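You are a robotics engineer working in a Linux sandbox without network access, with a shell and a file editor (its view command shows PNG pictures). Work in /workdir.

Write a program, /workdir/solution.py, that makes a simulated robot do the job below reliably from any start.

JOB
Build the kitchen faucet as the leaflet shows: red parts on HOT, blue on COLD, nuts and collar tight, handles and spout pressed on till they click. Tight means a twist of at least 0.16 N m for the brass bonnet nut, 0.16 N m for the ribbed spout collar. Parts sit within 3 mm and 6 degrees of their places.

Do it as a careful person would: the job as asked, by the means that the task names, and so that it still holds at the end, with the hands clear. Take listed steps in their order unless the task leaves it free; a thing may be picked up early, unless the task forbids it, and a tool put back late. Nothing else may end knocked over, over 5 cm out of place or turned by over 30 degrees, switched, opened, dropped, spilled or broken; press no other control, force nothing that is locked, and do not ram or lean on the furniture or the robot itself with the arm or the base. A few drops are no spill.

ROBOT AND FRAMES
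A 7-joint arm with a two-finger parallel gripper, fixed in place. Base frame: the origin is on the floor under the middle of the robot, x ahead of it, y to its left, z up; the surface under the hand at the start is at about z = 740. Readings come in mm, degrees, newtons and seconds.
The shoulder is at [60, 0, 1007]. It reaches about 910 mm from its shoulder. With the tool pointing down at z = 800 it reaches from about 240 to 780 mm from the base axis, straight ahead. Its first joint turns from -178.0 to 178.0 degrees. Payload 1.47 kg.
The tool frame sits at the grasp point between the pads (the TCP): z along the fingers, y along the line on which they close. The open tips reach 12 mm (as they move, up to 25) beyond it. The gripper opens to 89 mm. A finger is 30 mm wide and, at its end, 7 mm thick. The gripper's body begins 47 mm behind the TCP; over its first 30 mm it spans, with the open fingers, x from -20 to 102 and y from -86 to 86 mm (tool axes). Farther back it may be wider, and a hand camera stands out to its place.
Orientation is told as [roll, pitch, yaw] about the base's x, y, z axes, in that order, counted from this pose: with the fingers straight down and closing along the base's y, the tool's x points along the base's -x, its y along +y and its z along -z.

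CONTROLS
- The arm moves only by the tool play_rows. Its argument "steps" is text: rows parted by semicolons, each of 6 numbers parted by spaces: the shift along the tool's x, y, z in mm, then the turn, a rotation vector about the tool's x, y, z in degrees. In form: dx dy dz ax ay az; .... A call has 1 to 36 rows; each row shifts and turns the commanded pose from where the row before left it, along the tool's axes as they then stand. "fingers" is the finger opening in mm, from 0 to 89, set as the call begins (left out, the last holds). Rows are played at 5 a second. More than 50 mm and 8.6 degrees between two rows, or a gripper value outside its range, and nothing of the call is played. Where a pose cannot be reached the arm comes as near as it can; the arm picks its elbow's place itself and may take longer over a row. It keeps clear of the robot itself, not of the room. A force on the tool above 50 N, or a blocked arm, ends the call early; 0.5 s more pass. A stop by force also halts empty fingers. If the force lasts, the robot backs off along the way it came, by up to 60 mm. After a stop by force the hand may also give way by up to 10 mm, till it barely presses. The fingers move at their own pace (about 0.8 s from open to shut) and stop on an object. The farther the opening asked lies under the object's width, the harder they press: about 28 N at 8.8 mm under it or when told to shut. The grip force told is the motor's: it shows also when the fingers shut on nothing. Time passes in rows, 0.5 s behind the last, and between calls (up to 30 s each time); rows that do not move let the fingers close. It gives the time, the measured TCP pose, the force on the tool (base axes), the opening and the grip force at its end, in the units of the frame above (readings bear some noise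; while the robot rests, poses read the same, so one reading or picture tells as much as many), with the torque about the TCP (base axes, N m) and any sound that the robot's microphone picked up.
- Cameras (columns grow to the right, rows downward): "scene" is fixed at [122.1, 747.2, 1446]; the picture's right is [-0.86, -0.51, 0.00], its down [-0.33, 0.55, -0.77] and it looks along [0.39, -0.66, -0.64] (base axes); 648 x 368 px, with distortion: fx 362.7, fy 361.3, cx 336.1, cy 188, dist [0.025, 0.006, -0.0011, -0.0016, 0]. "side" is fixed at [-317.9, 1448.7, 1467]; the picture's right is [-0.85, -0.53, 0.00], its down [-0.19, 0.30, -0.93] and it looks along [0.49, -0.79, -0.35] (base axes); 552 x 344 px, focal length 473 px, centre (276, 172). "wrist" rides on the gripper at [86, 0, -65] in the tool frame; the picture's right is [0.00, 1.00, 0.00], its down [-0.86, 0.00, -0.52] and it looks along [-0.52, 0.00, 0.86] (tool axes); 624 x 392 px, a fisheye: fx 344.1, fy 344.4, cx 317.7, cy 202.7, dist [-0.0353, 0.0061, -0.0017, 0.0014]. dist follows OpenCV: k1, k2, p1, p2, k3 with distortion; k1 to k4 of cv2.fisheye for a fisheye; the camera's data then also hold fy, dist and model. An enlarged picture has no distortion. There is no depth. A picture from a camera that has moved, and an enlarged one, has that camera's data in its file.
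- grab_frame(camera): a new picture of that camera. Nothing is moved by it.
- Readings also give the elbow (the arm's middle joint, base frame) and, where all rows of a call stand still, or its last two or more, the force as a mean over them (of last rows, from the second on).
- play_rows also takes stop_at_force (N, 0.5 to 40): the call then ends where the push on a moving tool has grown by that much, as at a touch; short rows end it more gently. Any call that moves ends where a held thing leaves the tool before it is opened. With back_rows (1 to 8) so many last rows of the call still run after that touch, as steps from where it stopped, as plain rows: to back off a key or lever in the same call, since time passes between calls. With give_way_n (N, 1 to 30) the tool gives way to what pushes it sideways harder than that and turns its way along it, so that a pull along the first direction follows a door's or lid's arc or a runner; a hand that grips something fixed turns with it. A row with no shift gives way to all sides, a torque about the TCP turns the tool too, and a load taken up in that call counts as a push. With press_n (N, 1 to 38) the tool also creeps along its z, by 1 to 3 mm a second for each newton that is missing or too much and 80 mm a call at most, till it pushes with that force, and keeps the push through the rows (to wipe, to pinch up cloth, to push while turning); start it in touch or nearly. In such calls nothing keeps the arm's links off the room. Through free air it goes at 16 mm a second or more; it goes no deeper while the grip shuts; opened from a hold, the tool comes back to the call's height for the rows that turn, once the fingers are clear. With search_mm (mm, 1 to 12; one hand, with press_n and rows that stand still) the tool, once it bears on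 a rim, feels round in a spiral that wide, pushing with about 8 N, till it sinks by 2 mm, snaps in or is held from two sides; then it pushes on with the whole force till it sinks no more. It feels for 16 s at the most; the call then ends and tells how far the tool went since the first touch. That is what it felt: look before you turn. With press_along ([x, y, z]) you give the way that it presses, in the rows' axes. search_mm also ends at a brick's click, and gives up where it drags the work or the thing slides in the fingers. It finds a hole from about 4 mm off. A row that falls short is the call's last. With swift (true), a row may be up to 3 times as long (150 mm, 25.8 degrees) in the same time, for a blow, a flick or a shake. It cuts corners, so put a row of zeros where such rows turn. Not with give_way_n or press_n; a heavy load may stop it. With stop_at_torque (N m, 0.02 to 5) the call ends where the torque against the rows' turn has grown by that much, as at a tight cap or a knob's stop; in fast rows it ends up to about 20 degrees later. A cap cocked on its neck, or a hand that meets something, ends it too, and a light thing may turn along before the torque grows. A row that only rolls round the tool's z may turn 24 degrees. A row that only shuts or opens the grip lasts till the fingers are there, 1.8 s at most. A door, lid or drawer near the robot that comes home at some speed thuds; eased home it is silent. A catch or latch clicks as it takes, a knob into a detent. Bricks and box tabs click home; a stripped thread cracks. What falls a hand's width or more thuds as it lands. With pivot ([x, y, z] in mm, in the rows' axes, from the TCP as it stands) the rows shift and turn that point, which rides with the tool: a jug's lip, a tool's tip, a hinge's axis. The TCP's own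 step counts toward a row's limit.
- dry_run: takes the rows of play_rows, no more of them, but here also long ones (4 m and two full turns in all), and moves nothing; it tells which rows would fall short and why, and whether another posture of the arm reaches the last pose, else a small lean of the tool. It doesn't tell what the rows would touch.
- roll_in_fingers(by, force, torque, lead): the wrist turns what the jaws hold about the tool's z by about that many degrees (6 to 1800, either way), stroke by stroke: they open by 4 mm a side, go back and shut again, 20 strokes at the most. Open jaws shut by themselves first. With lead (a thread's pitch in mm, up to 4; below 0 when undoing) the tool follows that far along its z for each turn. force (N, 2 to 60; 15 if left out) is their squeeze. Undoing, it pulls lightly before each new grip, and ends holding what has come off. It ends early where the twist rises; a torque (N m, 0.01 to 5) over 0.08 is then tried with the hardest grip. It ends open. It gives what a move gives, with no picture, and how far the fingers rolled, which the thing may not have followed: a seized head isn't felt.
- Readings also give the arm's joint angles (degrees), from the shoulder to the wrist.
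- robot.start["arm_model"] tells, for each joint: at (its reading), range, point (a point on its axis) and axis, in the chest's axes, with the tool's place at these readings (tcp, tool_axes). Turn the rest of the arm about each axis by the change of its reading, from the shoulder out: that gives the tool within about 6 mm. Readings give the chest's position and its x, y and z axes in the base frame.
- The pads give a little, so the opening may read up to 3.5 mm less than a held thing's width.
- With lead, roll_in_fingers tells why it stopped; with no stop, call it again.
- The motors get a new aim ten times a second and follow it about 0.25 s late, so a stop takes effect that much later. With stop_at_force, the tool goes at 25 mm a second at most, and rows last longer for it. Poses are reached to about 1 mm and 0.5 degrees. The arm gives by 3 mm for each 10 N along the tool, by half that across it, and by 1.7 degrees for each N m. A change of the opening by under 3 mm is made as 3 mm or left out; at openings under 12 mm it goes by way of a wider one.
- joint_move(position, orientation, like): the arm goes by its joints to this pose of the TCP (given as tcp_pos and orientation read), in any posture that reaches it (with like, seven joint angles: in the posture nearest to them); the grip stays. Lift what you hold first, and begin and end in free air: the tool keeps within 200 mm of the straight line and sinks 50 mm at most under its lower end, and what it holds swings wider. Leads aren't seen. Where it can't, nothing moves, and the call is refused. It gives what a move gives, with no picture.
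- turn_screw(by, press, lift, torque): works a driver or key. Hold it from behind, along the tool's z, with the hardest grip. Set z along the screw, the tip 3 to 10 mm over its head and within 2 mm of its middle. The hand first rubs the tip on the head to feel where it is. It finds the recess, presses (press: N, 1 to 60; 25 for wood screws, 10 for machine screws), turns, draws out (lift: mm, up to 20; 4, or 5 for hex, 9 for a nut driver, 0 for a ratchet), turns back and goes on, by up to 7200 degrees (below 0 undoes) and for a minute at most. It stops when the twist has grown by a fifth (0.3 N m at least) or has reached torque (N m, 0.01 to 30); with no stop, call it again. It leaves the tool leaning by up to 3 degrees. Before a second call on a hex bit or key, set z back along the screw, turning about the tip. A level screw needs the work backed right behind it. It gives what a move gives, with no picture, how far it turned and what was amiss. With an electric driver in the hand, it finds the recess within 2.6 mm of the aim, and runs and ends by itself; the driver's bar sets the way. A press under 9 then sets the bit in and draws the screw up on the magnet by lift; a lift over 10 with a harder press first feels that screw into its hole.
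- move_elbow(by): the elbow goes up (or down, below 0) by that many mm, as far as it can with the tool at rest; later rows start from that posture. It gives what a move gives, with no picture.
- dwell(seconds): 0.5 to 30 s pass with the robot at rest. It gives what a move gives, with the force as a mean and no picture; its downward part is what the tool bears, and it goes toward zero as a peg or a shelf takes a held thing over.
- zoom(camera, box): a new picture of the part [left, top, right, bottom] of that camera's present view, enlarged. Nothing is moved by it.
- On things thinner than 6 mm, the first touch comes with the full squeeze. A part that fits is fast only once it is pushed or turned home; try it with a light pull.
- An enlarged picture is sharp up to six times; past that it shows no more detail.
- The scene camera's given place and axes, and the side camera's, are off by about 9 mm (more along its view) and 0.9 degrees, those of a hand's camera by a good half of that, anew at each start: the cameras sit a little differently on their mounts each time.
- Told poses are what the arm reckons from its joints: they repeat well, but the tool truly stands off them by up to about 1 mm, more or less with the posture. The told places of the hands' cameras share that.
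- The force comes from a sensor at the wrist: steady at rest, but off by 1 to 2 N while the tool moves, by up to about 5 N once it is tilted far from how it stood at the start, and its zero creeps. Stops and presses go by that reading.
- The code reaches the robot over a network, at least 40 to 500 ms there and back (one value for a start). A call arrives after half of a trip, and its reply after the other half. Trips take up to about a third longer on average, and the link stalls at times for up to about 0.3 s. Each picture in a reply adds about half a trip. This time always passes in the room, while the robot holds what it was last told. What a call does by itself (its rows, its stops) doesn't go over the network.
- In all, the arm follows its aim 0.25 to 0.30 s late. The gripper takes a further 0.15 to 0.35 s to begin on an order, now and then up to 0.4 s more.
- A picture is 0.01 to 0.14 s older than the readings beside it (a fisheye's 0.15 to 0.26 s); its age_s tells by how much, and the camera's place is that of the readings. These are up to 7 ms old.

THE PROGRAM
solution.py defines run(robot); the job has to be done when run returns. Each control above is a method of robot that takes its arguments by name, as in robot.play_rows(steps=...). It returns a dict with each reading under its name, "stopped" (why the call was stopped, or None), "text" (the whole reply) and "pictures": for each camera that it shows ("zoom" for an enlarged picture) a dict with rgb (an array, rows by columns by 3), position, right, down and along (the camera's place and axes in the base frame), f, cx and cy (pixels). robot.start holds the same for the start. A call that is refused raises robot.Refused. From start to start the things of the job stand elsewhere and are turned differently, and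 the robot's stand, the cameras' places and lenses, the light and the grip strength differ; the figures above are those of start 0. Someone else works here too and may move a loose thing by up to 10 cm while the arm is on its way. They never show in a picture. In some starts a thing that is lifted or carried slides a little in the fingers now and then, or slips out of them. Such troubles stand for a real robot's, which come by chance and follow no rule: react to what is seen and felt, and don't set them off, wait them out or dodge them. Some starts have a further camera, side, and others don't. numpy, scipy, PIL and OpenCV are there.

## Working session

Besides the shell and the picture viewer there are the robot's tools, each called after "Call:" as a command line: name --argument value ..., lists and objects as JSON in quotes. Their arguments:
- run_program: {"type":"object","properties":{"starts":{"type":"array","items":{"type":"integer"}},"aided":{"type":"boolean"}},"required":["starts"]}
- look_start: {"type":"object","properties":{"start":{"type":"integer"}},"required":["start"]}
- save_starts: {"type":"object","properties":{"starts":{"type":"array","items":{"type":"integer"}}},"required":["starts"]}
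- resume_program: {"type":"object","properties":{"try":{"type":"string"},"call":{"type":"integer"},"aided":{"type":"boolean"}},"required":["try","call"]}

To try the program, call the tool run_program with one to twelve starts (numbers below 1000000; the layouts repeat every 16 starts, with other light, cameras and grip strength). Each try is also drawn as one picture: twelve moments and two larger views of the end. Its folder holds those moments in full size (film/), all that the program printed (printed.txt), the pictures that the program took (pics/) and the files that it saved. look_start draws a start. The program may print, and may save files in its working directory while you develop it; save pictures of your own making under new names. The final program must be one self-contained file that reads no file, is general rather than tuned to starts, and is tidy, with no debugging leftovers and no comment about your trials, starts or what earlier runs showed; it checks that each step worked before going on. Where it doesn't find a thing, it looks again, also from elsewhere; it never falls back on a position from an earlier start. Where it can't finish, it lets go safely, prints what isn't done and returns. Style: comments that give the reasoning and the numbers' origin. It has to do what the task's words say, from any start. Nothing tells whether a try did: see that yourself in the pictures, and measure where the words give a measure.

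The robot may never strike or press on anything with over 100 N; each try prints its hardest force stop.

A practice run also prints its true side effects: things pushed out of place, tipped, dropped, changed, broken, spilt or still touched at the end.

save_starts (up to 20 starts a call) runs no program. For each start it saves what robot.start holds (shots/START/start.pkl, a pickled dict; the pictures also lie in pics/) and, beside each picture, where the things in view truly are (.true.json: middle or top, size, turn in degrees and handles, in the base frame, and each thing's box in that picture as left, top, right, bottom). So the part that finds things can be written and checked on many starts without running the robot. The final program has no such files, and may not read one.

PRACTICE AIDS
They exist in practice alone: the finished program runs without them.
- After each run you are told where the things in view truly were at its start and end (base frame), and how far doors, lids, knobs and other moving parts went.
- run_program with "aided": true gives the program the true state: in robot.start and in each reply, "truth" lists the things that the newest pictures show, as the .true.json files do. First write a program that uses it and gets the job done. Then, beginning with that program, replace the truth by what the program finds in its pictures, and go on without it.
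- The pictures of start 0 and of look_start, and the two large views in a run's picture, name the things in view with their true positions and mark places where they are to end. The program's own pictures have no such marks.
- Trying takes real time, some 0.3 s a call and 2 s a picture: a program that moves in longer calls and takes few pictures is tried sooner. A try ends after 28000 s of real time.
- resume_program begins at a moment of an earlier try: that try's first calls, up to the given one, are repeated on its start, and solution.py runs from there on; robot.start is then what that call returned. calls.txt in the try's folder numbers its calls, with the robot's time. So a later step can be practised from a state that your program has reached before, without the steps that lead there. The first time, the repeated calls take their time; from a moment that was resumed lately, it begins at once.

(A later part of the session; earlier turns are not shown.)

```bash
cd /workdir && cat dev/src/30_shapes.py dev/src/45_finding.py
```

```text
# ---------------------------------------------------------------- the things
# All sizes were measured in enlarged pictures. A thing's origin is the middle of its foot.
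# A curve is (points, tangents, radii): a sharp edge has radius 0; a round bar is given
# by its axis, because its outline depends on where it is seen from.

def ring(radius, z, x=0.0, y=0.0, start=0.0, span=360.0, share=1.0):
    """share: thins the points out, so that the ring counts for less in a fit."""
    count = int(share * span / 360 * (20 + 1.2 * radius))
    angle = np.radians(start + (np.arange(count) + 0.5) * span / count)
    cos, sin, zero = np.cos(angle), np.sin(angle), np.zeros(count)
    return np.c_[x + radius * cos, y + radius * sin, zero + z], np.c_[-sin, cos, zero], zero


def line(start, end, count, radius=0.0):
    start, end = np.array(start, float), np.array(end, float)
    points = start + ((np.arange(count) + 0.5) / count)[:, None] * (end - start)
    return points, np.tile(unit(end - start), (count, 1)), np.full(count, float(radius))


def outline(corners, spacing):
    corners = np.array(corners, float)
    return [line(a, b, max(2, int(length(b - a) / spacing))) for a, b in zip(corners, np.roll(corners, -1, 0))]


def oblong(x, y, z, half_x, half_y, spacing):
    return outline([(x + i * half_x, y + j * half_y, z) for i, j in ((1, 1), (-1, 1), (-1, -1), (1, -1))], spacing)


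class Shape:
    expected = 0.5      # share of its points that a picture should show

    def __init__(self, curves, blocks, period=0.0, paint=None, underside=()):
        """period: the turn about z after which it looks the same; 0 for a round thing.

        paint: patches of points on its red or blue part.
        underside: more curves, which count only when it has toppled; the first is the rim of its wide bore.
        """
        self.paint = paint
        self.mouth = Shape(underside[:1], blocks) if underside else None
        self.points, self.tangents, self.radii = self.top_curves = [np.concatenate(c) for c in zip(*curves)]
        self.all_curves = [np.concatenate(c) for c in zip(*curves, *underside)]
        self.blocks, self.period = blocks, period
        self.solids = Solids(blocks)
        self.skin = skin(blocks, 9.0 if np.ptp(self.points, axis=0).max() < 300 else 40.0)
        self.middle = (self.skin.min(0) + self.skin.max(0)) / 2
        self.height = self.skin[:, 2].max()

    def edges(self, eye, toppled):
        """Points and tangents of the edges that face an eye in the thing's own frame."""
        points, tangents, radii = self.all_curves if toppled else self.top_curves
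        bar = radii > 0
        aside = unit(np.cross(tangents, points - eye)) * radii[:, None]
        points = np.vstack([points + aside, (points - aside)[bar]])
        tangents = np.vstack([tangents, tangents[bar]])
        seen = ~self.solids.hide(points, eye) & (length(np.cross(tangents, unit(points - eye))) > 0.25)
        return points[seen], tangents[seen]


DECK_HEIGHT = 80.0       # its top over the bench
VALVE_SPACING = 101.6    # middle pipe to valve pipes
VALVE_TOP, MIDDLE_TOP = 33.4, 35.5
LABEL_X = -48.0
HANDLE_HUB = 23 * UP     # where its arms meet
SPOUT_BEND, SPOUT_STEM = 55.0, 151.5    # radius of the gooseneck, and the height where it begins

# The deck is screwed to the bench. In its frame, as measured in pictures: the bench's front
# edge and its near end, and the next workplace (a flat cover, small parts, then tall things).
BENCH_FRONT, BENCH_END = -229.0, -369.0
NEXT_WORKPLACE = [block((-95, 420, -71), (100, 33, 9)), block((110, 520, -57), (340, 80, 23)),
                  block((110, 880, 60), (340, 300, 140))]


def deck_shape():
    """Origin on the top, at the middle pipe. The labels lie toward -x."""
    curves = [ring(13.67, MIDDLE_TOP), ring(9.6, MIDDLE_TOP)]
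    blocks = [block((0, 0, -10), (64, 158, 10)), drum(13.6, 0, MIDDLE_TOP), block((0, 0, -76), (12, 182, 4))]
    for y in (VALVE_SPACING, -VALVE_SPACING):
        curves += [ring(13.67, VALVE_TOP, y=y), ring(11.7, VALVE_TOP, y=y)] + oblong(LABEL_X, y, 0, 10, 22, 3)
        blocks += [drum(13.6, 0, VALVE_TOP, y=y), block((0, np.sign(y) * 147, -50), (61, 11, 30))]
    return Shape(curves, blocks, 360)


def holder_shape():
    """Origin under the spout's hole; the strip with the two empty holes runs toward -x."""
    curves = oblong(0, 0, 33.5, 30, 25, 4) + [ring(10.5, 15.5, x=-95), ring(10.5, 15.5, x=-155), ring(3.6, 15.5, x=-49.7)]
    curves += [line((-35, y, 15.5), (-185, y, 15.5), 25) for y in (-25, 25)] + [line((-185, -25, 15.5), (-185, 25, 15.5), 10)]
    return Shape(curves, [block((0, 0, 17), (30, 25, 17)), block((-107, 0, 8), (78, 25, 8))], 360)


def leaflet_shape():
    """An A3 board that leans back toward +x on a flat foot. Origin: middle of its front edge."""
    back, top = 142.0, 265.0
    lean = turn('y', math.degrees(math.atan2(back, top)))
    face = block(np.array([back / 2, 0, top / 2]) + 5 * lean[:, 0], (5, 210, 150), axes=lean)
    foot = block((97, 0, 0), (97, 210, 4))
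    return Shape(outline([(0, -210, 4), (0, 210, 4), (back, 210, top), (back, -210, top)], 8), [face, foot], 360)


def plate_shape():
    curves = [ring(14.5, 12, x=x) for x in (-VALVE_SPACING, 0, VALVE_SPACING)]
    curves += [line((-100, y, 11), (100, y, 11), 20) for y in (-27.3, 27.3)]
    curves += [ring(27.3, 11, 100, 0, -90, 180), ring(27.3, 11, -100, 0, 90, 180)]
    return Shape(curves, [block((0, 0, 5.5), (128, 28, 5.5), 28)], 180)


def cartridge_shape():
    rings = ((10.15, 4), (10.1, 6.5), (10.2, 19), (10, 26.1), (8, 26.1), (7.1, 42), (4, 42), (4, 60.8), (3, 61.9))
    bars = ((2, 26, 10.1), (27, 41, 8), (44, 60, 4))
    curves = [ring(*sizes) for sizes in rings] + [line(low * UP, high * UP, 8, radius) for low, high, radius in bars]
    return Shape(curves, [drum(10.1, 0, 26), drum(8, 26, 42), drum(4, 42, 61.5)],
                 paint=(ring(10.3, 22.5)[0], ring(8.1, 35)[0], ring(6, 42.1)[0]))


def nut_shape():
    corners = np.array([turn('z', 60 * k) @ (19.65, 0, 0) for k in range(6)])
    slabs = [block((0, 0, 7.5), (9.8, 17, 7.5), axes=turn('z', 60 * k)) for k in range(3)]
    return Shape([ring(8.7, 15)] + outline(corners + 15 * UP, 2.4), slabs, 60,
                 underside=[ring(13.7, 0)] + outline(corners, 2.4) + [line(c, c + 15 * UP, 6) for c in corners])


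def collar_shape():
    return Shape([ring(19, 30), ring(10.5, 30)], [drum(19, 0, 30)],
                 underside=[ring(15, 0), ring(19, 0), line(2 * UP, 28 * UP, 10, 19)])


def bell_shape():
    return Shape([ring(8.7, 36), ring(16, 36), ring(22.5, 31)], [drum(25.2, 0, 24), drum(22.5, 24, 31), drum(16, 31, 36)],
                 underside=[ring(21.5, 0), ring(25.3, 0), line(UP, 23 * UP, 8, 25.5)])


def handle_shape():
    curves = [ring(9, 32.6), ring(12.1, 0), line((0, 0, 2), (0, 0, 16), 6, 12.1)]
    blocks = [drum(12, 0, 27), drum(9, 27, 32.6)]
    for k in range(4):
        way, hub = turn('z', 90 * k)[:, 0], HANDLE_HUB
        onto_arm = pose(hub, turn('z', 90 * k) @ turn('y', 90))
        curves.append(line(hub + 13 * way, hub + 21 * way, 5, 4.4))
        for points, tangents, radii in (ring(5.9, 25, share=0.5), ring(4.4, 29, share=0.5)):        # the knob
            curves.append((carry(onto_arm, points), tangents @ onto_arm[:3, :3].T, radii))
        blocks += [rod(hub + 11 * way, hub + 29 * way, 4.4), rod(hub + 24 * way, hub + 26 * way, 5.8)]
    return Shape(curves, blocks, 90, (ring(5, 32.7)[0], ring(12.2, 9)[0]))


class Gooseneck(Shape):
    expected = 0.9      # else a pose that hides the stem behind the bend would fit nearly as well

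    def edges(self, eye, toppled):
        """Seen along the plane of its bend, the outline has round ends. Little else tells how it leans in that plane."""
        centre = np.array([SPOUT_BEND, 0, SPOUT_STEM])
        x, y, z = eye - centre
        # For each angle round the tube, the two places along the bend where its skin faces square to the eye.
        around, side = lattice(np.radians(spread(60, 6)), (1, -1))[:, :2].T
        cosine = (SPOUT_BEND + (9.1 - y * np.sin(around)) / np.cos(around)) / math.hypot(x, z)
        along = math.atan2(z, x) + side * np.arccos(np.clip(cosine, -1, 1))
        out = np.c_[np.cos(along), 0 * along, np.sin(along)]
        normals = out * np.cos(around)[:, None] + np.outer(np.sin(around), (0, 1, 0))
        points = centre + SPOUT_BEND * out + 9.1 * normals
        seen = (np.abs(cosine) < 1) & (out[:, 2] > 0) & ~self.solids.hide(points, eye)
        ends = points[seen], unit(np.cross(normals, eye - points))[seen]
        return [np.vstack(both) for both in zip(super().edges(eye, toppled), ends)]


def spout_shape():
    """Origin at the tip of the spigot; the gooseneck bends toward +x."""
    bend = [np.array([SPOUT_BEND * (1 - math.cos(a)), 0, SPOUT_STEM + SPOUT_BEND * math.sin(a)])
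            for a in np.radians(np.arange(0, 181, 15))]
    mouth = 2 * SPOUT_BEND
    curves = [ring(14, 37.3, share=2), ring(9.5, 47.7, share=2),        # flange, root of the stem
              line((0, 0, 55), bend[0], 14, 9.1), line((mouth, 0, 130), bend[-1], 5, 10)]
    curves += [line(a, b, 4, 9.1) for a, b in zip(bend, bend[1:])]
    blocks = [drum(8.4, 0, 37), drum(14, 36, 37.5), drum(9, 37, SPOUT_STEM), drum(9, 139, SPOUT_STEM, x=mouth),
              drum(12, 125, 139, x=mouth)] + [rod(a, b, 9) for a, b in zip(bend[::2], bend[2::2])]
    return Gooseneck(curves, blocks, 360)


SHAPES = {'deck': deck_shape(), 'holder': holder_shape(), 'leaflet': leaflet_shape(), 'plate': plate_shape(),
          'cartridge': cartridge_shape(), 'nut': nut_shape(), 'collar': collar_shape(), 'bell': bell_shape(),
          'handle': handle_shape(), 'spout': spout_shape()}

# How the small parts lie when they have fallen over, against an upright frame under their middle.
# On its side, the handle lies on the rim of its foot and two knobs or one.
FALLEN = {'cartridge': [pose((-31, 0, 10.1), turn('y', 90))],
          'handle': [pose((-17, 0, 10.4), turn('y', 60.3) @ turn('z', 45)), pose((-14, 0, 8.8), turn('y', 47)),
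                     pose(32.6 * UP, turn('y', 180))],
          'nut': [pose((-7.5, 0, 17), turn('y', 90) @ turn('z', 30)), pose(15 * UP, turn('y', 180))],
          'collar': [pose((-15, 0, 19), turn('y', 90)), pose(30 * UP, turn('y', 180))],
          'bell': [pose((-18, 0, 25.2), turn('y', 90)), pose(36 * UP, turn('y', 180))]}
STANDING, LYING, UPSIDE_DOWN = range(3)


def rest_of(frame):
    return int(np.digitize(lean_of(frame), (30, 150)))


class Thing:
    def __init__(self, kind, frame=None, colour=None):
        self.kind, self.frame, self.colour = kind, frame, colour
        self.shape = SHAPES[kind]
        self.last_seen = None       # a point, while the thing is being looked for
        self.post = None            # y of the pipe that it belongs on
        self.mounted = False        # it is on that pipe, though perhaps not home yet

    def __str__(self):
        return f'{self.colour} {self.kind}' if self.colour else self.kind

    @property
    def middle(self):
        return carry(self.frame, self.shape.middle)

    @property
    def fallen(self):
        return rest_of(self.frame) != STANDING

    @property
    def blocks(self):
        return [] if self.frame is None else placed(self.frame, self.shape.blocks)



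class Chart(Plan):
    """Several pictures laid over each other on one level grid.

    Redrawn for the height of an edge, all pictures show that edge at the same place,
    while things of other heights blur out. So matching there tells the kinds apart.
    """

    def __init__(self, frame, half_x, half_y, views, blocks):
        super().__init__(frame, spread(half_x, 1.5), spread(half_y, 1.5))
        self.views, self.blocks, self.layers = views, blocks, {}

    def layer(self, height):
        """The mean edge field, redness, blueness and contrast at that height."""
        if height not in self.layers:
            total, weights = 0.0, 0.15
            for view in self.views:
                steep = unit(view.eye - self.points[::6, ::6])[..., 2] ** 3
                weight = (self.seen(view, height, self.blocks) * cv2.resize(steep, self.points.shape[1::-1]))[..., None]
                image = self.draw(view, height)
                colours = [np.clip(tint, 0, 0.6) for tint in tints(image).values()]
                levels = np.log(image.astype(np.float32) + 6)
                contrast = np.minimum(length(cv2.GaussianBlur(levels, (0, 0), 1) - cv2.GaussianBlur(levels, (0, 0), 3)), 0.2)
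                total, weights = total + weight * np.dstack([edge_field(image), *colours, contrast]), weights + weight
            self.layers[height] = (total / weights).astype(np.float32)
        return self.layers[height]

    def by_edges(self, shape, most, yaws=None):
        """Rough frames where the shape's sharp, level edges show."""
        level = (shape.radii == 0) & (np.abs(shape.tangents[:, 2]) < 0.01) & (shape.points[:, 2] < 100)
        reach = length(shape.points[level, :2]).max()
        skip = 2 if reach > 50 else 1       # long edges are found on a coarser grid, for speed
        step, half = self.step * skip, int(reach / self.step / skip) + 2
        if yaws is None:
            yaws = np.arange(0, shape.period or 1, min(20, math.degrees(1.5 * step / reach)))
        scores = [0.0] * len(yaws)
        for height in np.unique(shape.points[level, 2]):
            chosen = level & (shape.points[:, 2] == height)
            field = cv2.GaussianBlur(self.layer(height)[..., :2], (0, 0), 0.5 * skip)[::skip, ::skip]
            for index, yaw in enumerate(yaws):
                column, row = np.round((shape.points[chosen] @ turn('z', yaw).T)[:, :2] / step + half).astype(int).T
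                kernel = np.zeros((2 * half + 1, 2 * half + 1, 2), np.float32)
                np.add.at(kernel, (row, column), doubled(shape.tangents[chosen] @ turn('z', yaw + 90).T) / level.sum())
                scores[index] += sum(cv2.filter2D(field[..., c], -1, kernel[..., c], borderType=cv2.BORDER_CONSTANT) for c in (0, 1))
        best = np.argmax(scores, 0)
        return [pose(self.points[::skip, ::skip][spot], self.frame[:3, :3] @ turn('z', yaws[best[spot]]))
                for spot in peaks(np.max(scores, 0), 20 / step, 0.06, most)]

    def by_colour(self, colour, height, most):
        """Rough frames under patches of that colour, about 20 mm wide."""
        tint = self.layer(height)[..., 2 if colour == 'red' else 3]
        patch = cv2.GaussianBlur(tint, (0, 0), 3.5) - cv2.GaussianBlur(tint, (0, 0), 10)
        return [pose(self.points[spot], self.frame[:3, :3]) for spot in peaks(patch, 10, 0.03, most)]

    def by_contrast(self):
        """Rough frames under whatever stands out from the wood: a part reads about 0.12, a seam 0.03."""
        contrast = cv2.GaussianBlur(self.layer(12)[..., 4], (0, 0), 8)
        return [pose(self.points[spot], self.frame[:3, :3]) for spot in peaks(contrast, 12, 0.06, 60)]


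def paint_share(thing, frame, views, blocks):
    """How much of its best painted patch shows the thing's colour.

    The paint is glossy: a patch may mirror the bench, or a lamp. Such glare is left out.
    """
    shares = [0.0]
    for patch in thing.shape.paint:
        points, pixels = carry(frame, patch), np.zeros((0, 3))
        for view in views:
            seen = view.sees(points, list(blocks) + placed(frame, thing.shape.blocks))
            if seen.any():
                pixels = np.vstack([pixels, view.sample(view.smooth, view.project(points[seen])[None])[0]])
        if len(pixels) > 3:
            coloured, glare = tints(pixels)[thing.colour] > 0.2, pixels.min(1) > 200
            shares.append(coloured.sum() / (coloured | ~glare).sum() if glare.mean() < 0.8 else 1.0)
    return max(shares)


# Least agreement for a match: midway between right and wrong matches on this kit.
# Thin chrome bars show their edges badly, but the painted parts must show their colour too.
LEAST_AGREEMENT = {'plate': 0.42, 'nut': 0.46, 'collar': 0.5, 'bell': 0.44, 'handle': 0.2, 'cartridge': 0.2,
                   'holder': 0.25, 'leaflet': 0.25, 'spout': 0.25}
# The same for toppled parts. Chrome on its side mirrors the bench, and among so many poses a wrong one gets far by chance.
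LEAST_TOPPLED = {'nut': 0.35, 'collar': 0.35, 'bell': 0.35, 'handle': 0.22, 'cartridge': 0.24}


def merit(thing, frame, views, blocks):
    """Above 1 if the pictures show the thing at that pose."""
    if thing.colour and paint_share(thing, frame, views, blocks) < 0.3:
        return 0.0
    least = (LEAST_AGREEMENT if rest_of(frame) == STANDING or thing.kind not in FALLEN else LEAST_TOPPLED)[thing.kind]
    return agreement(thing.shape, views, frame, lattice(), blocks)[0] / least


def match(thing, frame, views, blocks, reach=4.0):
    """Settles a thing that stands on the bench onto the pictures, from a rough frame."""
    shape = thing.shape
    yaws = (0,) if not shape.period else spread(shape.period // 20 * 10, 10) if shape.period <= 90 else spread(1, 1)
    grain = 1.0 if reach <= 20 else reach / 6
    frame, _ = search(shape, views, turned(frame, yaws), lattice(spread(reach, grain), spread(reach, grain)), blocks, grain)
    leeway = (5, 5, 0, 0, 0, 10 if shape.period else 0)
    return fit(shape, views, frame, leeway, blocks, (1.5 * grain, 1.0, 0.7))[0]


def match_fallen(thing, place, views, blocks, reach, yaws):
    """Settles a thing that has fallen over onto the pictures, from a rough place on the bench.

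    Returns a pose for each of its rests, and on its side for each quarter of the yaws.
    """
    shape, found = thing.shape, []
    for rest in FALLEN[thing.kind]:
        tried = yaws if rest_of(rest) == LYING else range(0, int(shape.period) or 1, 6)
        leeway = (5, 5, 0, 0, 0, 10 if len(tried) > 1 else 0)
        for first in range(0, len(tried), 15):
            frames = [frame @ rest for frame in turned(place, tried[first:first + 15])]
            frame, _ = search(shape, views, frames, lattice(spread(reach, 1), spread(reach, 1)), blocks)
            found.append(fit(shape, views, frame, leeway, blocks, (2, 1, 0.6), pose(carry(frame, shape.middle)))[0])
    return found


def match_held(thing, frame, view, blocks):
    """Settles a thing in the fingers onto a picture, from where it was last.

    Between flat pads it can only slide along them and swivel about the line on which they close.
    A handle, which is held by its round knobs, can also roll; the long spout a very little.
    """
    shape, pads = thing.shape, view.tool @ pose((0, 0, tip_reach(view.gap) - 10))
    slides = lattice(spread(6, 1), (0,), np.arange(-6, 20, 1.0))

    def swung(start, rolls, swivels, shifts=slides, grain=1.0):
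        frames = [pads @ pose(axes=turn('xy', both)) @ inverse(pads) @ start for both in itertools.product(rolls, swivels)]
        return search(shape, [view], frames, shifts @ pads[:3, :3].T, blocks, grain)[0]

    # A pose far from the last one has to fit clearly better.
    starts = [(frame, 1.15, 0), (swung(frame, (0,), spread(75 if thing.kind == 'spout' else 30, 3)), 1.0, 0)]
    if thing.kind == 'handle':
        starts.append((swung(frame, spread(21, 3), (0,)), 0.9, 5))
    found = []
    for start, bonus, roll in starts:
        if shape.period in (60, 90):        # gripped askew, it may have turned toward its flats or knobs
            start = search(shape, [view], turned(start, spread(12, 2)), lattice(), blocks)[0]
        if thing.kind == 'spout':           # a third of a degree is a millimetre at its spigot
            start, roll = swung(start, spread(1, 0.33), spread(3.3, 0.33), lattice(spread(3, 0.5), (0,), spread(3, 1)), 0.5), 0.5
        settled = fit(shape, [view], start, (2, 0.3 + roll / 3, 2, roll, 2, roll), blocks, (1.5, 0.8, 0.5), pads)[0]
        found.append((bonus * agreement(shape, [view], settled, lattice(), blocks, 0.4)[0], settled))
    trace_found(view, found)
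    return max(found, key=lambda item: item[0])[1]


def match_spout(frame, views, blocks):
    """Settles the spout, which stands in a hole and may have swivelled, onto the pictures.

    The hand sees it along the plane of its bend, so its lean in that plane is kept.
    """
    shape = SHAPES['spout']
    frame, _ = search(shape, views, turned(frame, spread(18, 1.5)), lattice(spread(2, 1), spread(2, 1)), blocks)
    return fit(shape, views, frame, (0.7, 0.7, 0, 0.7, 0, 3), blocks, (1.5, 1.0, 0.6))[0]
```

```bash
cd /workdir && cp -r dev/src /tmp/src_before_E && cat dev/hooks.py && cat dev/ed.py && cat dev/build.sh
```

```text
# ---- dev hooks
import pickle as _pk, time as _tm
_N=[0]
_look=Arm.look
def _look2(self,*a,**k):
    v=_look(self,*a,**k); _N[0]+=1
    d={k:getattr(v,k) for k in ('told','focal','centre','fisheye','tool')}
    d.update(gap=self.gap,mount=self.mount.copy(),png=cv2.imencode('.png',v.rgb)[1],load=self.load and (self.load[0].kind,self.load[0].colour,self.load[1]),
             things=[(t.kind,t.colour,t.frame,t.mounted) for t in _JOB[0].things])
    _pk.dump(d,open('view%03d.pkl'%_N[0],'wb')); v.number=_N[0]
    return v
Arm.look=_look2
_call=Arm.call
_STD=('clock','tcp_pos','orientation','ft_force','moment','finger_gap','finger_force','joint angles','elbow','chest position','chest axes',"joints allow a turn about the tool's z of",'stops so far','mean force')
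def _extra(r): return [l[:200] for l in r['text'].split('\n') if l.split(':')[0] not in _STD and 'as much as was asked' not in l and 'amount asked' not in l]
def _call2(self,control,**k):
    try: _call(self,control,**k)
    finally:
        if _extra(self.reading) and control not in ('move_elbow','joint_move'): show(self,control)
Arm.call=_call2
_LOG=open('log.txt','w',buffering=1)
def trace(*a):
    if not (a[0]=='grip' and a[-1] is None): print(*a,file=_LOG)
_print=print
def print(*a,**k):
    _print(*a,**k)
    if 'file' not in k: _print('!!',*a,file=_LOG)
def show(arm,tag=''):
    r=arm.reading
    trace('  ##',tag,r['clock'],r['tcp_pos'],r['orientation'],'F',r['ft_force'],'M',r['moment'],'gap',r['finger_gap'],_extra(r) or '')
np.set_printoptions(precision=2,suppress=True,linewidth=200)
class Counting:
    def __init__(s,robot,n=0): s._r=robot; s.n=n; s.start=robot.start; s.Refused=robot.Refused
    def __getattr__(s,k):
        f=getattr(s._r,k)
        def g(**a):
            r=f(**a); s.n+=1; return r
        return g
_JOB=[None]; _REF=[np.zeros(3)]; _T0=_tm.time()
def make_job(robot):
    _JOB[0]=Job(Counting(robot)); return _JOB[0]
def trace_line(b,part):
    a=b.arm; _REF[0]=carry(inverse(b.deck.frame),(a.pose@a.load[1])[:3,3] if a.load else a.pose[:3,3]-(tip_reach(0)+part.shape.height)*UP)-carry(inverse(b.deck.frame),a.pose[:3,3])-(0,part.post,0)
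def trace_push(a,line,load):
    D=_JOB[0].deck.frame
    trace('      p',np.round(carry(inverse(D),a.pose[:3,3])+_REF[0],1),np.round(D[:3,:3].T@load,1),round(apart(a.pose,line)[1],1))
def trace_found(view,found): view.found=found
def trace_hold(thing,view,frame,was,m):
    pads=view.tool@pose((0,0,tip_reach(view.gap)-10)); move=inverse(pads)@frame@inverse(was)@pads
    trace('  in hand',thing,view.number,round(m,2),np.array([f[0] for f in view.found]),move[:3,3],Rotation.from_matrix(move[:3,:3]).as_rotvec(degrees=True))
def trace_fail(b):
    import traceback; trace('   ',' < '.join(f.name for f in traceback.extract_tb(__import__('sys').exc_info()[2])[::-1])); show(b.arm,'at failure')
def trace_ck(b,name):
    a=b.arm; r,o=a.robot,a.obstacles; a.robot=a.obstacles=None; sh=b.axis_shifts; b.axis_shifts=dict(sh); rd=a.reading; a.reading=None
    class P(_pk.Pickler):
        def persistent_id(s,x): return ('shape',[k for k,v in SHAPES.items() if v is x][0]) if isinstance(x,Shape) else ('cls',x.__name__) if x in (Job,Arm,Thing,Kinematics) else None
    P.persistent_id=lambda s,x:(('shape',[k for k,v in SHAPES.items() if v is x][0]) if isinstance(x,Shape) else ('cls',x.__name__) if isinstance(x,type) and x.__name__ in ('Job','Arm','Thing','Kinematics') else None)
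    P(open('ck_%s.pkl'%name,'wb')).dump((b,r.n,_N[0]))
    a.robot,a.obstacles,b.axis_shifts,a.reading=r,o,sh,rd
    trace('CK',name,'call',r.n,'t',rd['clock'],'real',round(_tm.time()-_T0))
def restore(robot,path):
    class U(_pk.Unpickler):
        def persistent_load(s,p): return SHAPES[p[1]] if p[0]=='shape' else globals()[p[1]]
    b,n,_N[0]=U(open(path,'rb')).load(); a=b.arm; a.robot=Counting(robot,n); a.obstacles=b.solids
    a.reading=robot.start if 'tcp_pos' in robot.start else a.robot.dwell(seconds=.5)
    sh=collections.defaultdict(lambda:np.zeros(3)); sh.update(b.axis_shifts); b.axis_shifts=sh; _JOB[0]=b
    return b
def trace_posture(a,planned,off):
    d=np.array(a.reading['joint angles'])-planned
    if np.abs(d).max()>30: trace('      q',np.round(planned).astype(int),np.round(d).astype(int),round(length(off)))
_grasp=Hand.grasp; _ml=Hand.measure_load; _W=[None]
def _grasp2(self,thing,grip):
    _W[0]=(self.arm.force,np.array(self.arm.reading['moment'])); _grasp(self,thing,grip)
def _ml2(self):
    r=_ml(self); a=self.arm
    if a.load and a.load[0].kind=='spout' and _W[0]:
        R=(a.pose@a.load[1])[:3,:3]; trace('  weight',R.T@(a.force-_W[0][0]),1000*R.T@(a.reading['moment']-_W[0][1]),'tcp',inverse(a.load[1])[:3,3]); _W[0]=None
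    return r
Hand.grasp=_grasp2; Hand.measure_load=_ml2
def sub(f,a,b):
    f='/workdir/dev/src/'+f+'.py'; s=open(f).read(); assert s.count(a)==1,(f,s.count(a),a); open(f,'w').write(s.replace(a,b))
def between(f,a,z,b):
    f='/workdir/dev/src/'+f+'.py'; s=open(f).read(); assert s.count(a)==1,(f,s.count(a),a); i=s.index(a); j=s.index(z,i+1) if z else len(s); open(f,'w').write(s[:i]+b+s[j:])
#!/bin/bash
# build.sh: development build with logging; build.sh final: without
cd /workdir; cat dev/src/*.py > dev/prog.py
if [ "$1" = final ]; then grep -vE '^\s*trace(_[a-z]+)?\(' dev/prog.py | sed 's/make_job(robot)/Job(robot)/' > solution.py
else cat dev/prog.py dev/hooks.py "$@" > solution.py; fi
python3 -m py_compile solution.py
```

```bash
cd /workdir && cat dev/src/40_vision.py && sed -n 1,120p dev/src/20_solids.py
```

```text
# ---------------------------------------------------------------- pictures

class View:
    """A wrist picture with its camera, and the tool's pose and opening at that time."""

    def __init__(self, picture, tool, gap, mount, lens_shift=0.0):
        self.rgb = np.ascontiguousarray(picture['rgb'], np.uint8)
        self.size = np.array(self.rgb.shape[1::-1])
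        left, _, right = np.linalg.svd(np.c_[picture['right'], picture['down'], picture['along']])
        # The camera's told place has an error of its own, so it is reckoned from the tool's.
        self.told = pose(carry(tool, CAMERA_PLACE), left @ right)
        self.focal = np.array([picture['f'], picture.get('fy', picture['f'])])
        self.fisheye = picture['dist'] if picture.get('model') == 'fisheye' else None
        self.centre = np.array([picture['cx'], picture['cy']]) + (0 if self.fisheye is None else lens_shift)
        self.tool, self.gap, self.fingers = tool, gap, placed(tool, finger_blocks(gap))
        self.smooth = cv2.GaussianBlur(self.rgb.astype(np.float32), (0, 0), 0.8)
        self.fields = {}
        self.set_mount(mount)

    def set_mount(self, mount):
        """mount: how the camera truly stands off its told pose (shift, rotation vector)."""
        self.camera = self.told @ nudge(mount)
        self.eye = self.camera[:3, 3]

    def project(self, points):
        local = (points - self.eye) @ self.camera[:3, :3]
        if self.fisheye is None:
            return local[..., :2] / np.maximum(local[..., 2:], 1) * self.focal + self.centre
        off = np.hypot(local[..., 0], local[..., 1]) + 1e-9
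        angle = np.arctan2(off, local[..., 2])
        bent = angle * np.polyval(np.r_[self.fisheye[::-1], 1], angle ** 2)
        return local[..., :2] * (bent / off)[..., None] * self.focal + self.centre

    def inside(self, pixels):
        return ((pixels > 3) & (pixels < self.size - 4)).all(-1)

    def scale_at(self, point):
        """Pixels per mm."""
        return self.focal[0] / length(point - self.eye)

    def sample(self, image, pixels):
        pixels = pixels.astype(np.float32)
        return cv2.remap(image, pixels[..., 0], pixels[..., 1], cv2.INTER_LINEAR, borderMode=cv2.BORDER_REPLICATE)

    def sees(self, points, blocks=()):
        seen = self.inside(self.project(points))
        if seen.any():
            seen[seen] = ~Solids(self.fingers + list(blocks)).hide(points[seen], self.eye)
        return seen

    def edges(self, shape, frame, blocks=()):
        """The shape's edges that this picture shows, in the shape's own frame."""
        points, tangents = shape.edges(carry(inverse(frame), self.eye), rest_of(frame) != STANDING)
        seen = self.sees(carry(frame, points), blocks)
        return points[seen], tangents[seen]

    def normals(self, points, tangents):
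        pixels = self.project(points)
        along = unit(self.project(points + 0.5 * tangents) - pixels)
        return pixels, np.stack([-along[..., 1], along[..., 0]], -1)

    def field(self, shrink):
        if shrink not in self.fields:
            self.fields[shrink] = edge_field(cv2.resize(self.rgb, None, fx=1 / shrink, fy=1 / shrink,
                                                        interpolation=cv2.INTER_AREA))
        return self.fields[shrink]

    def nearest_edges(self, points, tangents, reach):
        """For each model point the best edge within `reach` pixels: place, normal and weight."""
        pixels, normals = self.normals(points, tangents)
        steps = spread(reach + 1, 0.5)
        profile = self.sample(self.smooth, pixels[:, None] + steps[:, None] * normals[:, None])
        slope = length(profile[:, 2:] - profile[:, :-2])
        before, here, after, steps = slope[:, :-2], slope[:, 1:-1], slope[:, 2:], steps[2:-2]
        merit = ((here >= before) & (here > after)) * np.sqrt(here) * np.exp(-(steps / reach) ** 2)
        best = np.arange(len(points)), merit.argmax(1)
        before, here, after = before[best], here[best], after[best]
        offset = steps[best[1]] + np.clip(0.25 * (before - after) / np.minimum(before - 2 * here + after, -1e-6), -0.3, 0.3)
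        return pixels + offset[:, None] * normals, normals, (merit[best] > 0) * here / (here + 10)


def edge_field(image):
    """Edge direction at each pixel as (cos 2a, sin 2a), fading to 0 where there is no edge.

    Chrome is lighter or darker than the bench as the light falls, so the sign of an
    edge is ignored. A step of about 3 grey levels a pixel counts half.
    """
    image = cv2.GaussianBlur(image.astype(np.float32), (0, 0), 0.7)
    dx, dy = cv2.Sobel(image, -1, 1, 0, scale=1 / 8), cv2.Sobel(image, -1, 0, 1, scale=1 / 8)
    xx, yy, xy = (dx * dx).sum(2), (dy * dy).sum(2), (dx * dy).sum(2)
    # Dividing by the energy round about keeps the flanks of a strong edge from counting as edge.
    total = np.maximum(xx + yy, cv2.GaussianBlur(xx + yy, (0, 0), 1.5)) + 3 * 3.0 ** 2
    return np.dstack([(xx - yy) / total, 2 * xy / total])


def doubled(normals):
    return np.stack([normals[..., 0] ** 2 - normals[..., 1] ** 2, 2 * normals[..., 0] * normals[..., 1]], -1)


def agreement(shape, views, frame, shifts, blocks=(), grain=1.0):
    """How well the pictures show the shape at `frame` moved by each shift: 1 at best, 0 by chance.

    grain (mm) is the error that may be left. A shape that is mostly hidden scores low.
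    """
    total, count = np.zeros(len(shifts)), 0
    for view in views:
        points, tangents = view.edges(shape, frame, blocks)
        if not len(points):
            continue
        points = carry(frame, points)
        wanted = doubled(view.normals(points, tangents @ frame[:3, :3].T)[1])
        shrink = max(1, round(grain * view.scale_at(points.mean(0)) / 1.2))
        pixels = view.project(points + shifts[:, None])
        found = view.sample(view.field(shrink), (pixels + 0.5) / shrink - 0.5)
        total += ((found * wanted).sum(2) * view.inside(pixels)).sum(1)
        count += len(points)
    return total / max(count, shape.expected * len(shape.points))


def search(shape, views, frames, shifts, blocks=(), grain=1.0):
    """The best of all frames and shifts, with its score."""
    scores = np.array([agreement(shape, views, frame, shifts, blocks, grain) for frame in frames])
    which, shift = np.unravel_index(scores.argmax(), scores.shape)
    return shifted(frames[which], shifts[shift]), scores.max()


def lattice(xs=(0,), ys=(0,), zs=(0,)):
    return np.array(list(itertools.product(xs, ys, zs)), float)


def turned(frame, angles):
    return [frame @ upright(0, 0, 0, angle) for angle in angles]


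def fit(shape, views, frame, leeway, blocks=(), reaches=(2.0, 1.0, 0.6), pivot=None, mount=None):
    """Moves the shape onto the nearest edges. Returns its pose and the camera's mount.

    leeway: how far it may well move along and about the axes of `pivot` (its own frame if
    left out); 0 holds it. reaches: how far an edge is looked for in each round, in mm.
    If a mount is given, it is fitted too.
    """
    pivot = frame if pivot is None else pivot
    start = inverse(pivot) @ frame
    first = np.r_[np.zeros(6), np.zeros(6) if mount is None else mount]
    leeway = np.r_[leeway, np.zeros(6) if mount is None else MOUNT_LEEWAY]
    free = leeway > 0

    def unpack(values):
        state = first.copy()
        state[free] = values
        if mount is not None:
            for view in views:
                view.set_mount(state[6:])
        return pivot @ nudge(state[:6]) @ start, state[6:]

    def misses(values, matches):
        now = unpack(values)[0]
        return np.concatenate([values / leeway[free]] + [
            2 * weight * ((view.project(carry(now, points)) - pixels) * normals).sum(1)
            for view, points, pixels, normals, weight in matches])

    values = first[free]
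    for reach in reaches:
        now, matches = unpack(values)[0], []
        for view in views:
            points, tangents = view.edges(shape, now, blocks)
            if len(points):
                pixels = max(1.5, reach * view.scale_at(carry(now, points.mean(0))))
                matches.append((view, points) + view.nearest_edges(carry(now, points), tangents @ now[:3, :3].T, pixels))
        values = least_squares(misses, values, args=(matches,), loss='cauchy', f_scale=1.5, max_nfev=25).x
    return unpack(values)


MOUNT_LEEWAY = (5, 5, 8, 0.6, 0.6, 0.6)     # what the task tells of the hand camera's error


def tints(rgb):
    """How red and how blue each pixel is: about 1 on the painted parts, 0 or less on wood, brass and grey."""
    red, green, blue = np.moveaxis(np.log(rgb.astype(np.float32) + 6), -1, 0)
    return {'red': np.minimum(red - 2 * green + blue, 1.5 * (red - green)),
            'blue': np.minimum(blue - red, 2.5 * (blue - green))}


class Plan:
    """A level grid over the bench, onto which pictures are redrawn as if from straight above."""

    def __init__(self, frame, xs, ys):
        self.step = xs[1] - xs[0]
        self.frame = frame
        self.points = carry(frame, np.stack(np.meshgrid(xs, ys, [0.0]), -1)[:, :, 0]).astype(np.float32)

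    def draw(self, view, height):
        return view.sample(view.rgb, view.project(self.points + height * UP))

    def seen(self, view, height, blocks=()):
        coarse = self.points[::6, ::6] + height * UP
        seen = view.sees(coarse.reshape(-1, 3), blocks).reshape(coarse.shape[:2]).astype(np.float32)
        return cv2.resize(seen, self.points.shape[1::-1])


def peaks(score, spacing, floor, most):
    """Rows and columns of the highest local maxima, `spacing` cells apart or more."""
    size = 2 * int(spacing) + 1
    rows, columns = np.nonzero((score == cv2.dilate(score, np.ones((size, size), np.uint8))) & (score > floor))
    order = np.argsort(-score[rows, columns])[:most]
    return list(zip(rows[order], columns[order]))


def spot_deck(view):
    """The deck's rough pose from its red and blue labels, and the side (+1, -1 in y) that is HOT."""
    below = upright(view.eye[0], view.eye[1], NOMINAL_BENCH + DECK_HEIGHT)
    plan = Plan(below, spread(520, 2), spread(520, 2))
    tint, seen = tints(plan.draw(view, 0)), plan.seen(view, 0)
    spots = {}
    for colour, image in tint.items():
        image = np.clip(image, 0, 0.6) * seen
        patch = cv2.GaussianBlur(image, (0, 0), 4) - cv2.GaussianBlur(image, (0, 0), 14)
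        spots[colour] = [plan.points[spot].astype(float) for spot in peaks(patch, 10, 0.08, 12)]
    found = [(0.0, None, 0)]
    for red, blue in itertools.product(spots['red'], spots['blue']):
        if abs(length(red - blue) - 2 * VALVE_SPACING) < 20:
            for side in (1, -1):
                frame = upright(*(red + blue) / 2, bearing(side * (red - blue)) - 90) @ pose((-LABEL_X, 0, 0))
                frame, score = search(SHAPES['deck'], [view], turned(frame, spread(3, 1.5)),
                                      lattice(spread(8, 1.5), spread(8, 1.5), spread(16, 4)), grain=2)
                found.append((score, frame, side))
    return max(found, key=lambda item: item[0])

# ---------------------------------------------------------------- solids

def block(middle, half, corner=0.0, axes=None):
    """A box whose upright edges are rounded: box, cylinder or slot-shaped plate."""
    return pose(middle, axes), np.array(half, float), corner


def drum(radius, bottom, top, x=0.0, y=0.0):
    return block((x, y, (bottom + top) / 2), (radius, radius, (top - bottom) / 2), radius)


def rod(start, end, radius):
    start, end = np.array(start, float), np.array(end, float)
    axes = Rotation.align_vectors([unit(end - start)], [UP])[0].as_matrix()
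    return block((start + end) / 2, (radius, radius, length(end - start) / 2), radius, axes)


def placed(frame, blocks):
    return [(frame @ own, half, corner) for own, half, corner in blocks]


def skin(blocks, spacing=9.0):
    """Points that cover the sides of some blocks."""
    points = []
    for frame, half, corner in blocks:
        flat = half[:2] - corner
        rim = [np.sign(d) * flat + corner * d for d in
               (turn('z', angle + 11.25)[:2, 0] for angle in np.arange(16) * 22.5)]
        rim = np.vstack([np.linspace(a, b, int(length(b - a) / spacing) + 1, endpoint=False)
                         for a, b in zip(rim, rim[1:] + rim[:1])])
        if half[:2].max() < spacing + 4:
            rim = rim[::2]
        for z in np.linspace(-half[2], half[2], int(half[2] / spacing) + 2):
            points.append(carry(frame, np.c_[rim, np.full(len(rim), z)]))
    return np.vstack(points)


class Solids:
    """Signed distances to a set of blocks."""

    def __init__(self, blocks):
        frames = np.array([inverse(b[0]) for b in blocks], np.float32)
        self.axes, self.offset = frames[:, :3, :3], frames[:, :3, 3:]
        self.corner = np.array([b[2] for b in blocks], np.float32)[:, None]
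        self.half = np.array([b[1] for b in blocks], np.float32)[:, :, None]

    def each(self, points, chosen=slice(None)):
        local = np.abs(self.axes[chosen] @ points.T.astype(np.float32) + self.offset[chosen])
        x, y, z = (local - self.half[chosen]).transpose(1, 0, 2)
        corner = self.corner[chosen]
        x, y = x + corner, y + corner
        side = np.hypot(np.maximum(x, 0), np.maximum(y, 0)) + np.minimum(np.maximum(x, y), 0) - corner
        return np.hypot(np.maximum(side, 0), np.maximum(z, 0)) + np.minimum(np.maximum(side, z), 0)

    def distance(self, points):
        # Blocks that cannot be the nearest for any point, or only from afar, are left out.
        middle = points.mean(0)
        from_middle = self.each(middle[None])[:, 0]
        chosen = from_middle <= max(from_middle.min(), length(points - middle).max() + 100)
        return self.each(points, chosen).min(0)

    def hide(self, points, eye):
        """Which points cannot be seen from the eye, by marching along their rays."""
        way, far = unit(eye - points), length(eye - points)
        gone, hidden = np.full(len(points), 1.0), np.zeros(len(points), bool)
        for _ in range(30):
            live = np.flatnonzero(~hidden & (gone < far))
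            if not len(live):
                break
            gap = self.distance(points[live] + gone[live, None] * way[live])
            hidden[live] = gap < -0.4
            gone[live] += np.maximum(gap, 1.5 + 0.05 * gone[live])
        return hidden


# ---------------------------------------------------------------- the hand

CAMERA_PLACE = np.array([86.0, 0.0, -65.0])       # in the tool frame, from the task
CAMERA_PITCH = 31.2                               # its view leans so far toward the fingers
WRIST_LENGTH = 247.0                              # from the TCP back to the wrist, by the arm's model
WRIST_BEND = 18.0                                 # a straighter or far twisted wrist may flip over, and then reaches less
MAST = drum(28, NOMINAL_BENCH, 1600, -100, 170)   # on the robot's own stand, as measured in pictures
STRETCHED = 33.0                                  # elbow angle 10 degrees short of the longest reach


def tip_reach(gap):
    """How far the tips pass the TCP. They swing on 55 mm links: 12 mm open, 25 mm shut."""
    return math.sqrt(55 ** 2 - (gap / 2 - 8.5) ** 2) - 30


def knuckle(gap):
    """y and z of the linkage's outer bend, measured in pictures at three openings."""
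    return np.interp(gap, (0, 30, 62, 89), (48, 61, 73, 82)), np.interp(gap, (0, 30, 62, 89), (-37, -45, -56, -69))


def finger_blocks(gap):
    """What the fingers hide from the camera, in the tool frame, with a little to spare."""
    tip, (bend_y, bend_z) = tip_reach(gap), knuckle(gap)
    blocks = []
    for side in (1, -1):
        blocks += [block((0, side * (gap / 2 + 4.5), tip - 20), (15.5, 4, 20.5)),
                   block((0, side * (gap / 2 + 11), tip - 31), (13, 5, 23)),
                   rod((0, side * (gap / 2 + 13), tip - 45), (0, side * bend_y, bend_z), 12)]
    return blocks


def hand_balls(gap):
    """The hand as balls (x, y, z, radius) in the tool frame, measured in pictures of it.

    The pads are exact. The other balls are about 3 mm too large, as room for error.
    """
    tip, (bend_y, bend_z) = tip_reach(gap), knuckle(gap)
    balls = []
    for side in (1, -1):
        for x, back in itertools.product((-15, -7.5, 0, 7.5, 15), (0, 10, 20, 30, 40)):
            if back == 0 or abs(x) == 15:
                balls += [(x, side * (gap / 2 + y), tip - back, 0) for y in (0, 7)]
        for x, back in itertools.product((-5, 5), (13, 22, 31)):
            balls.append((x, side * (gap / 2 + 9), tip - back, 5))
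```

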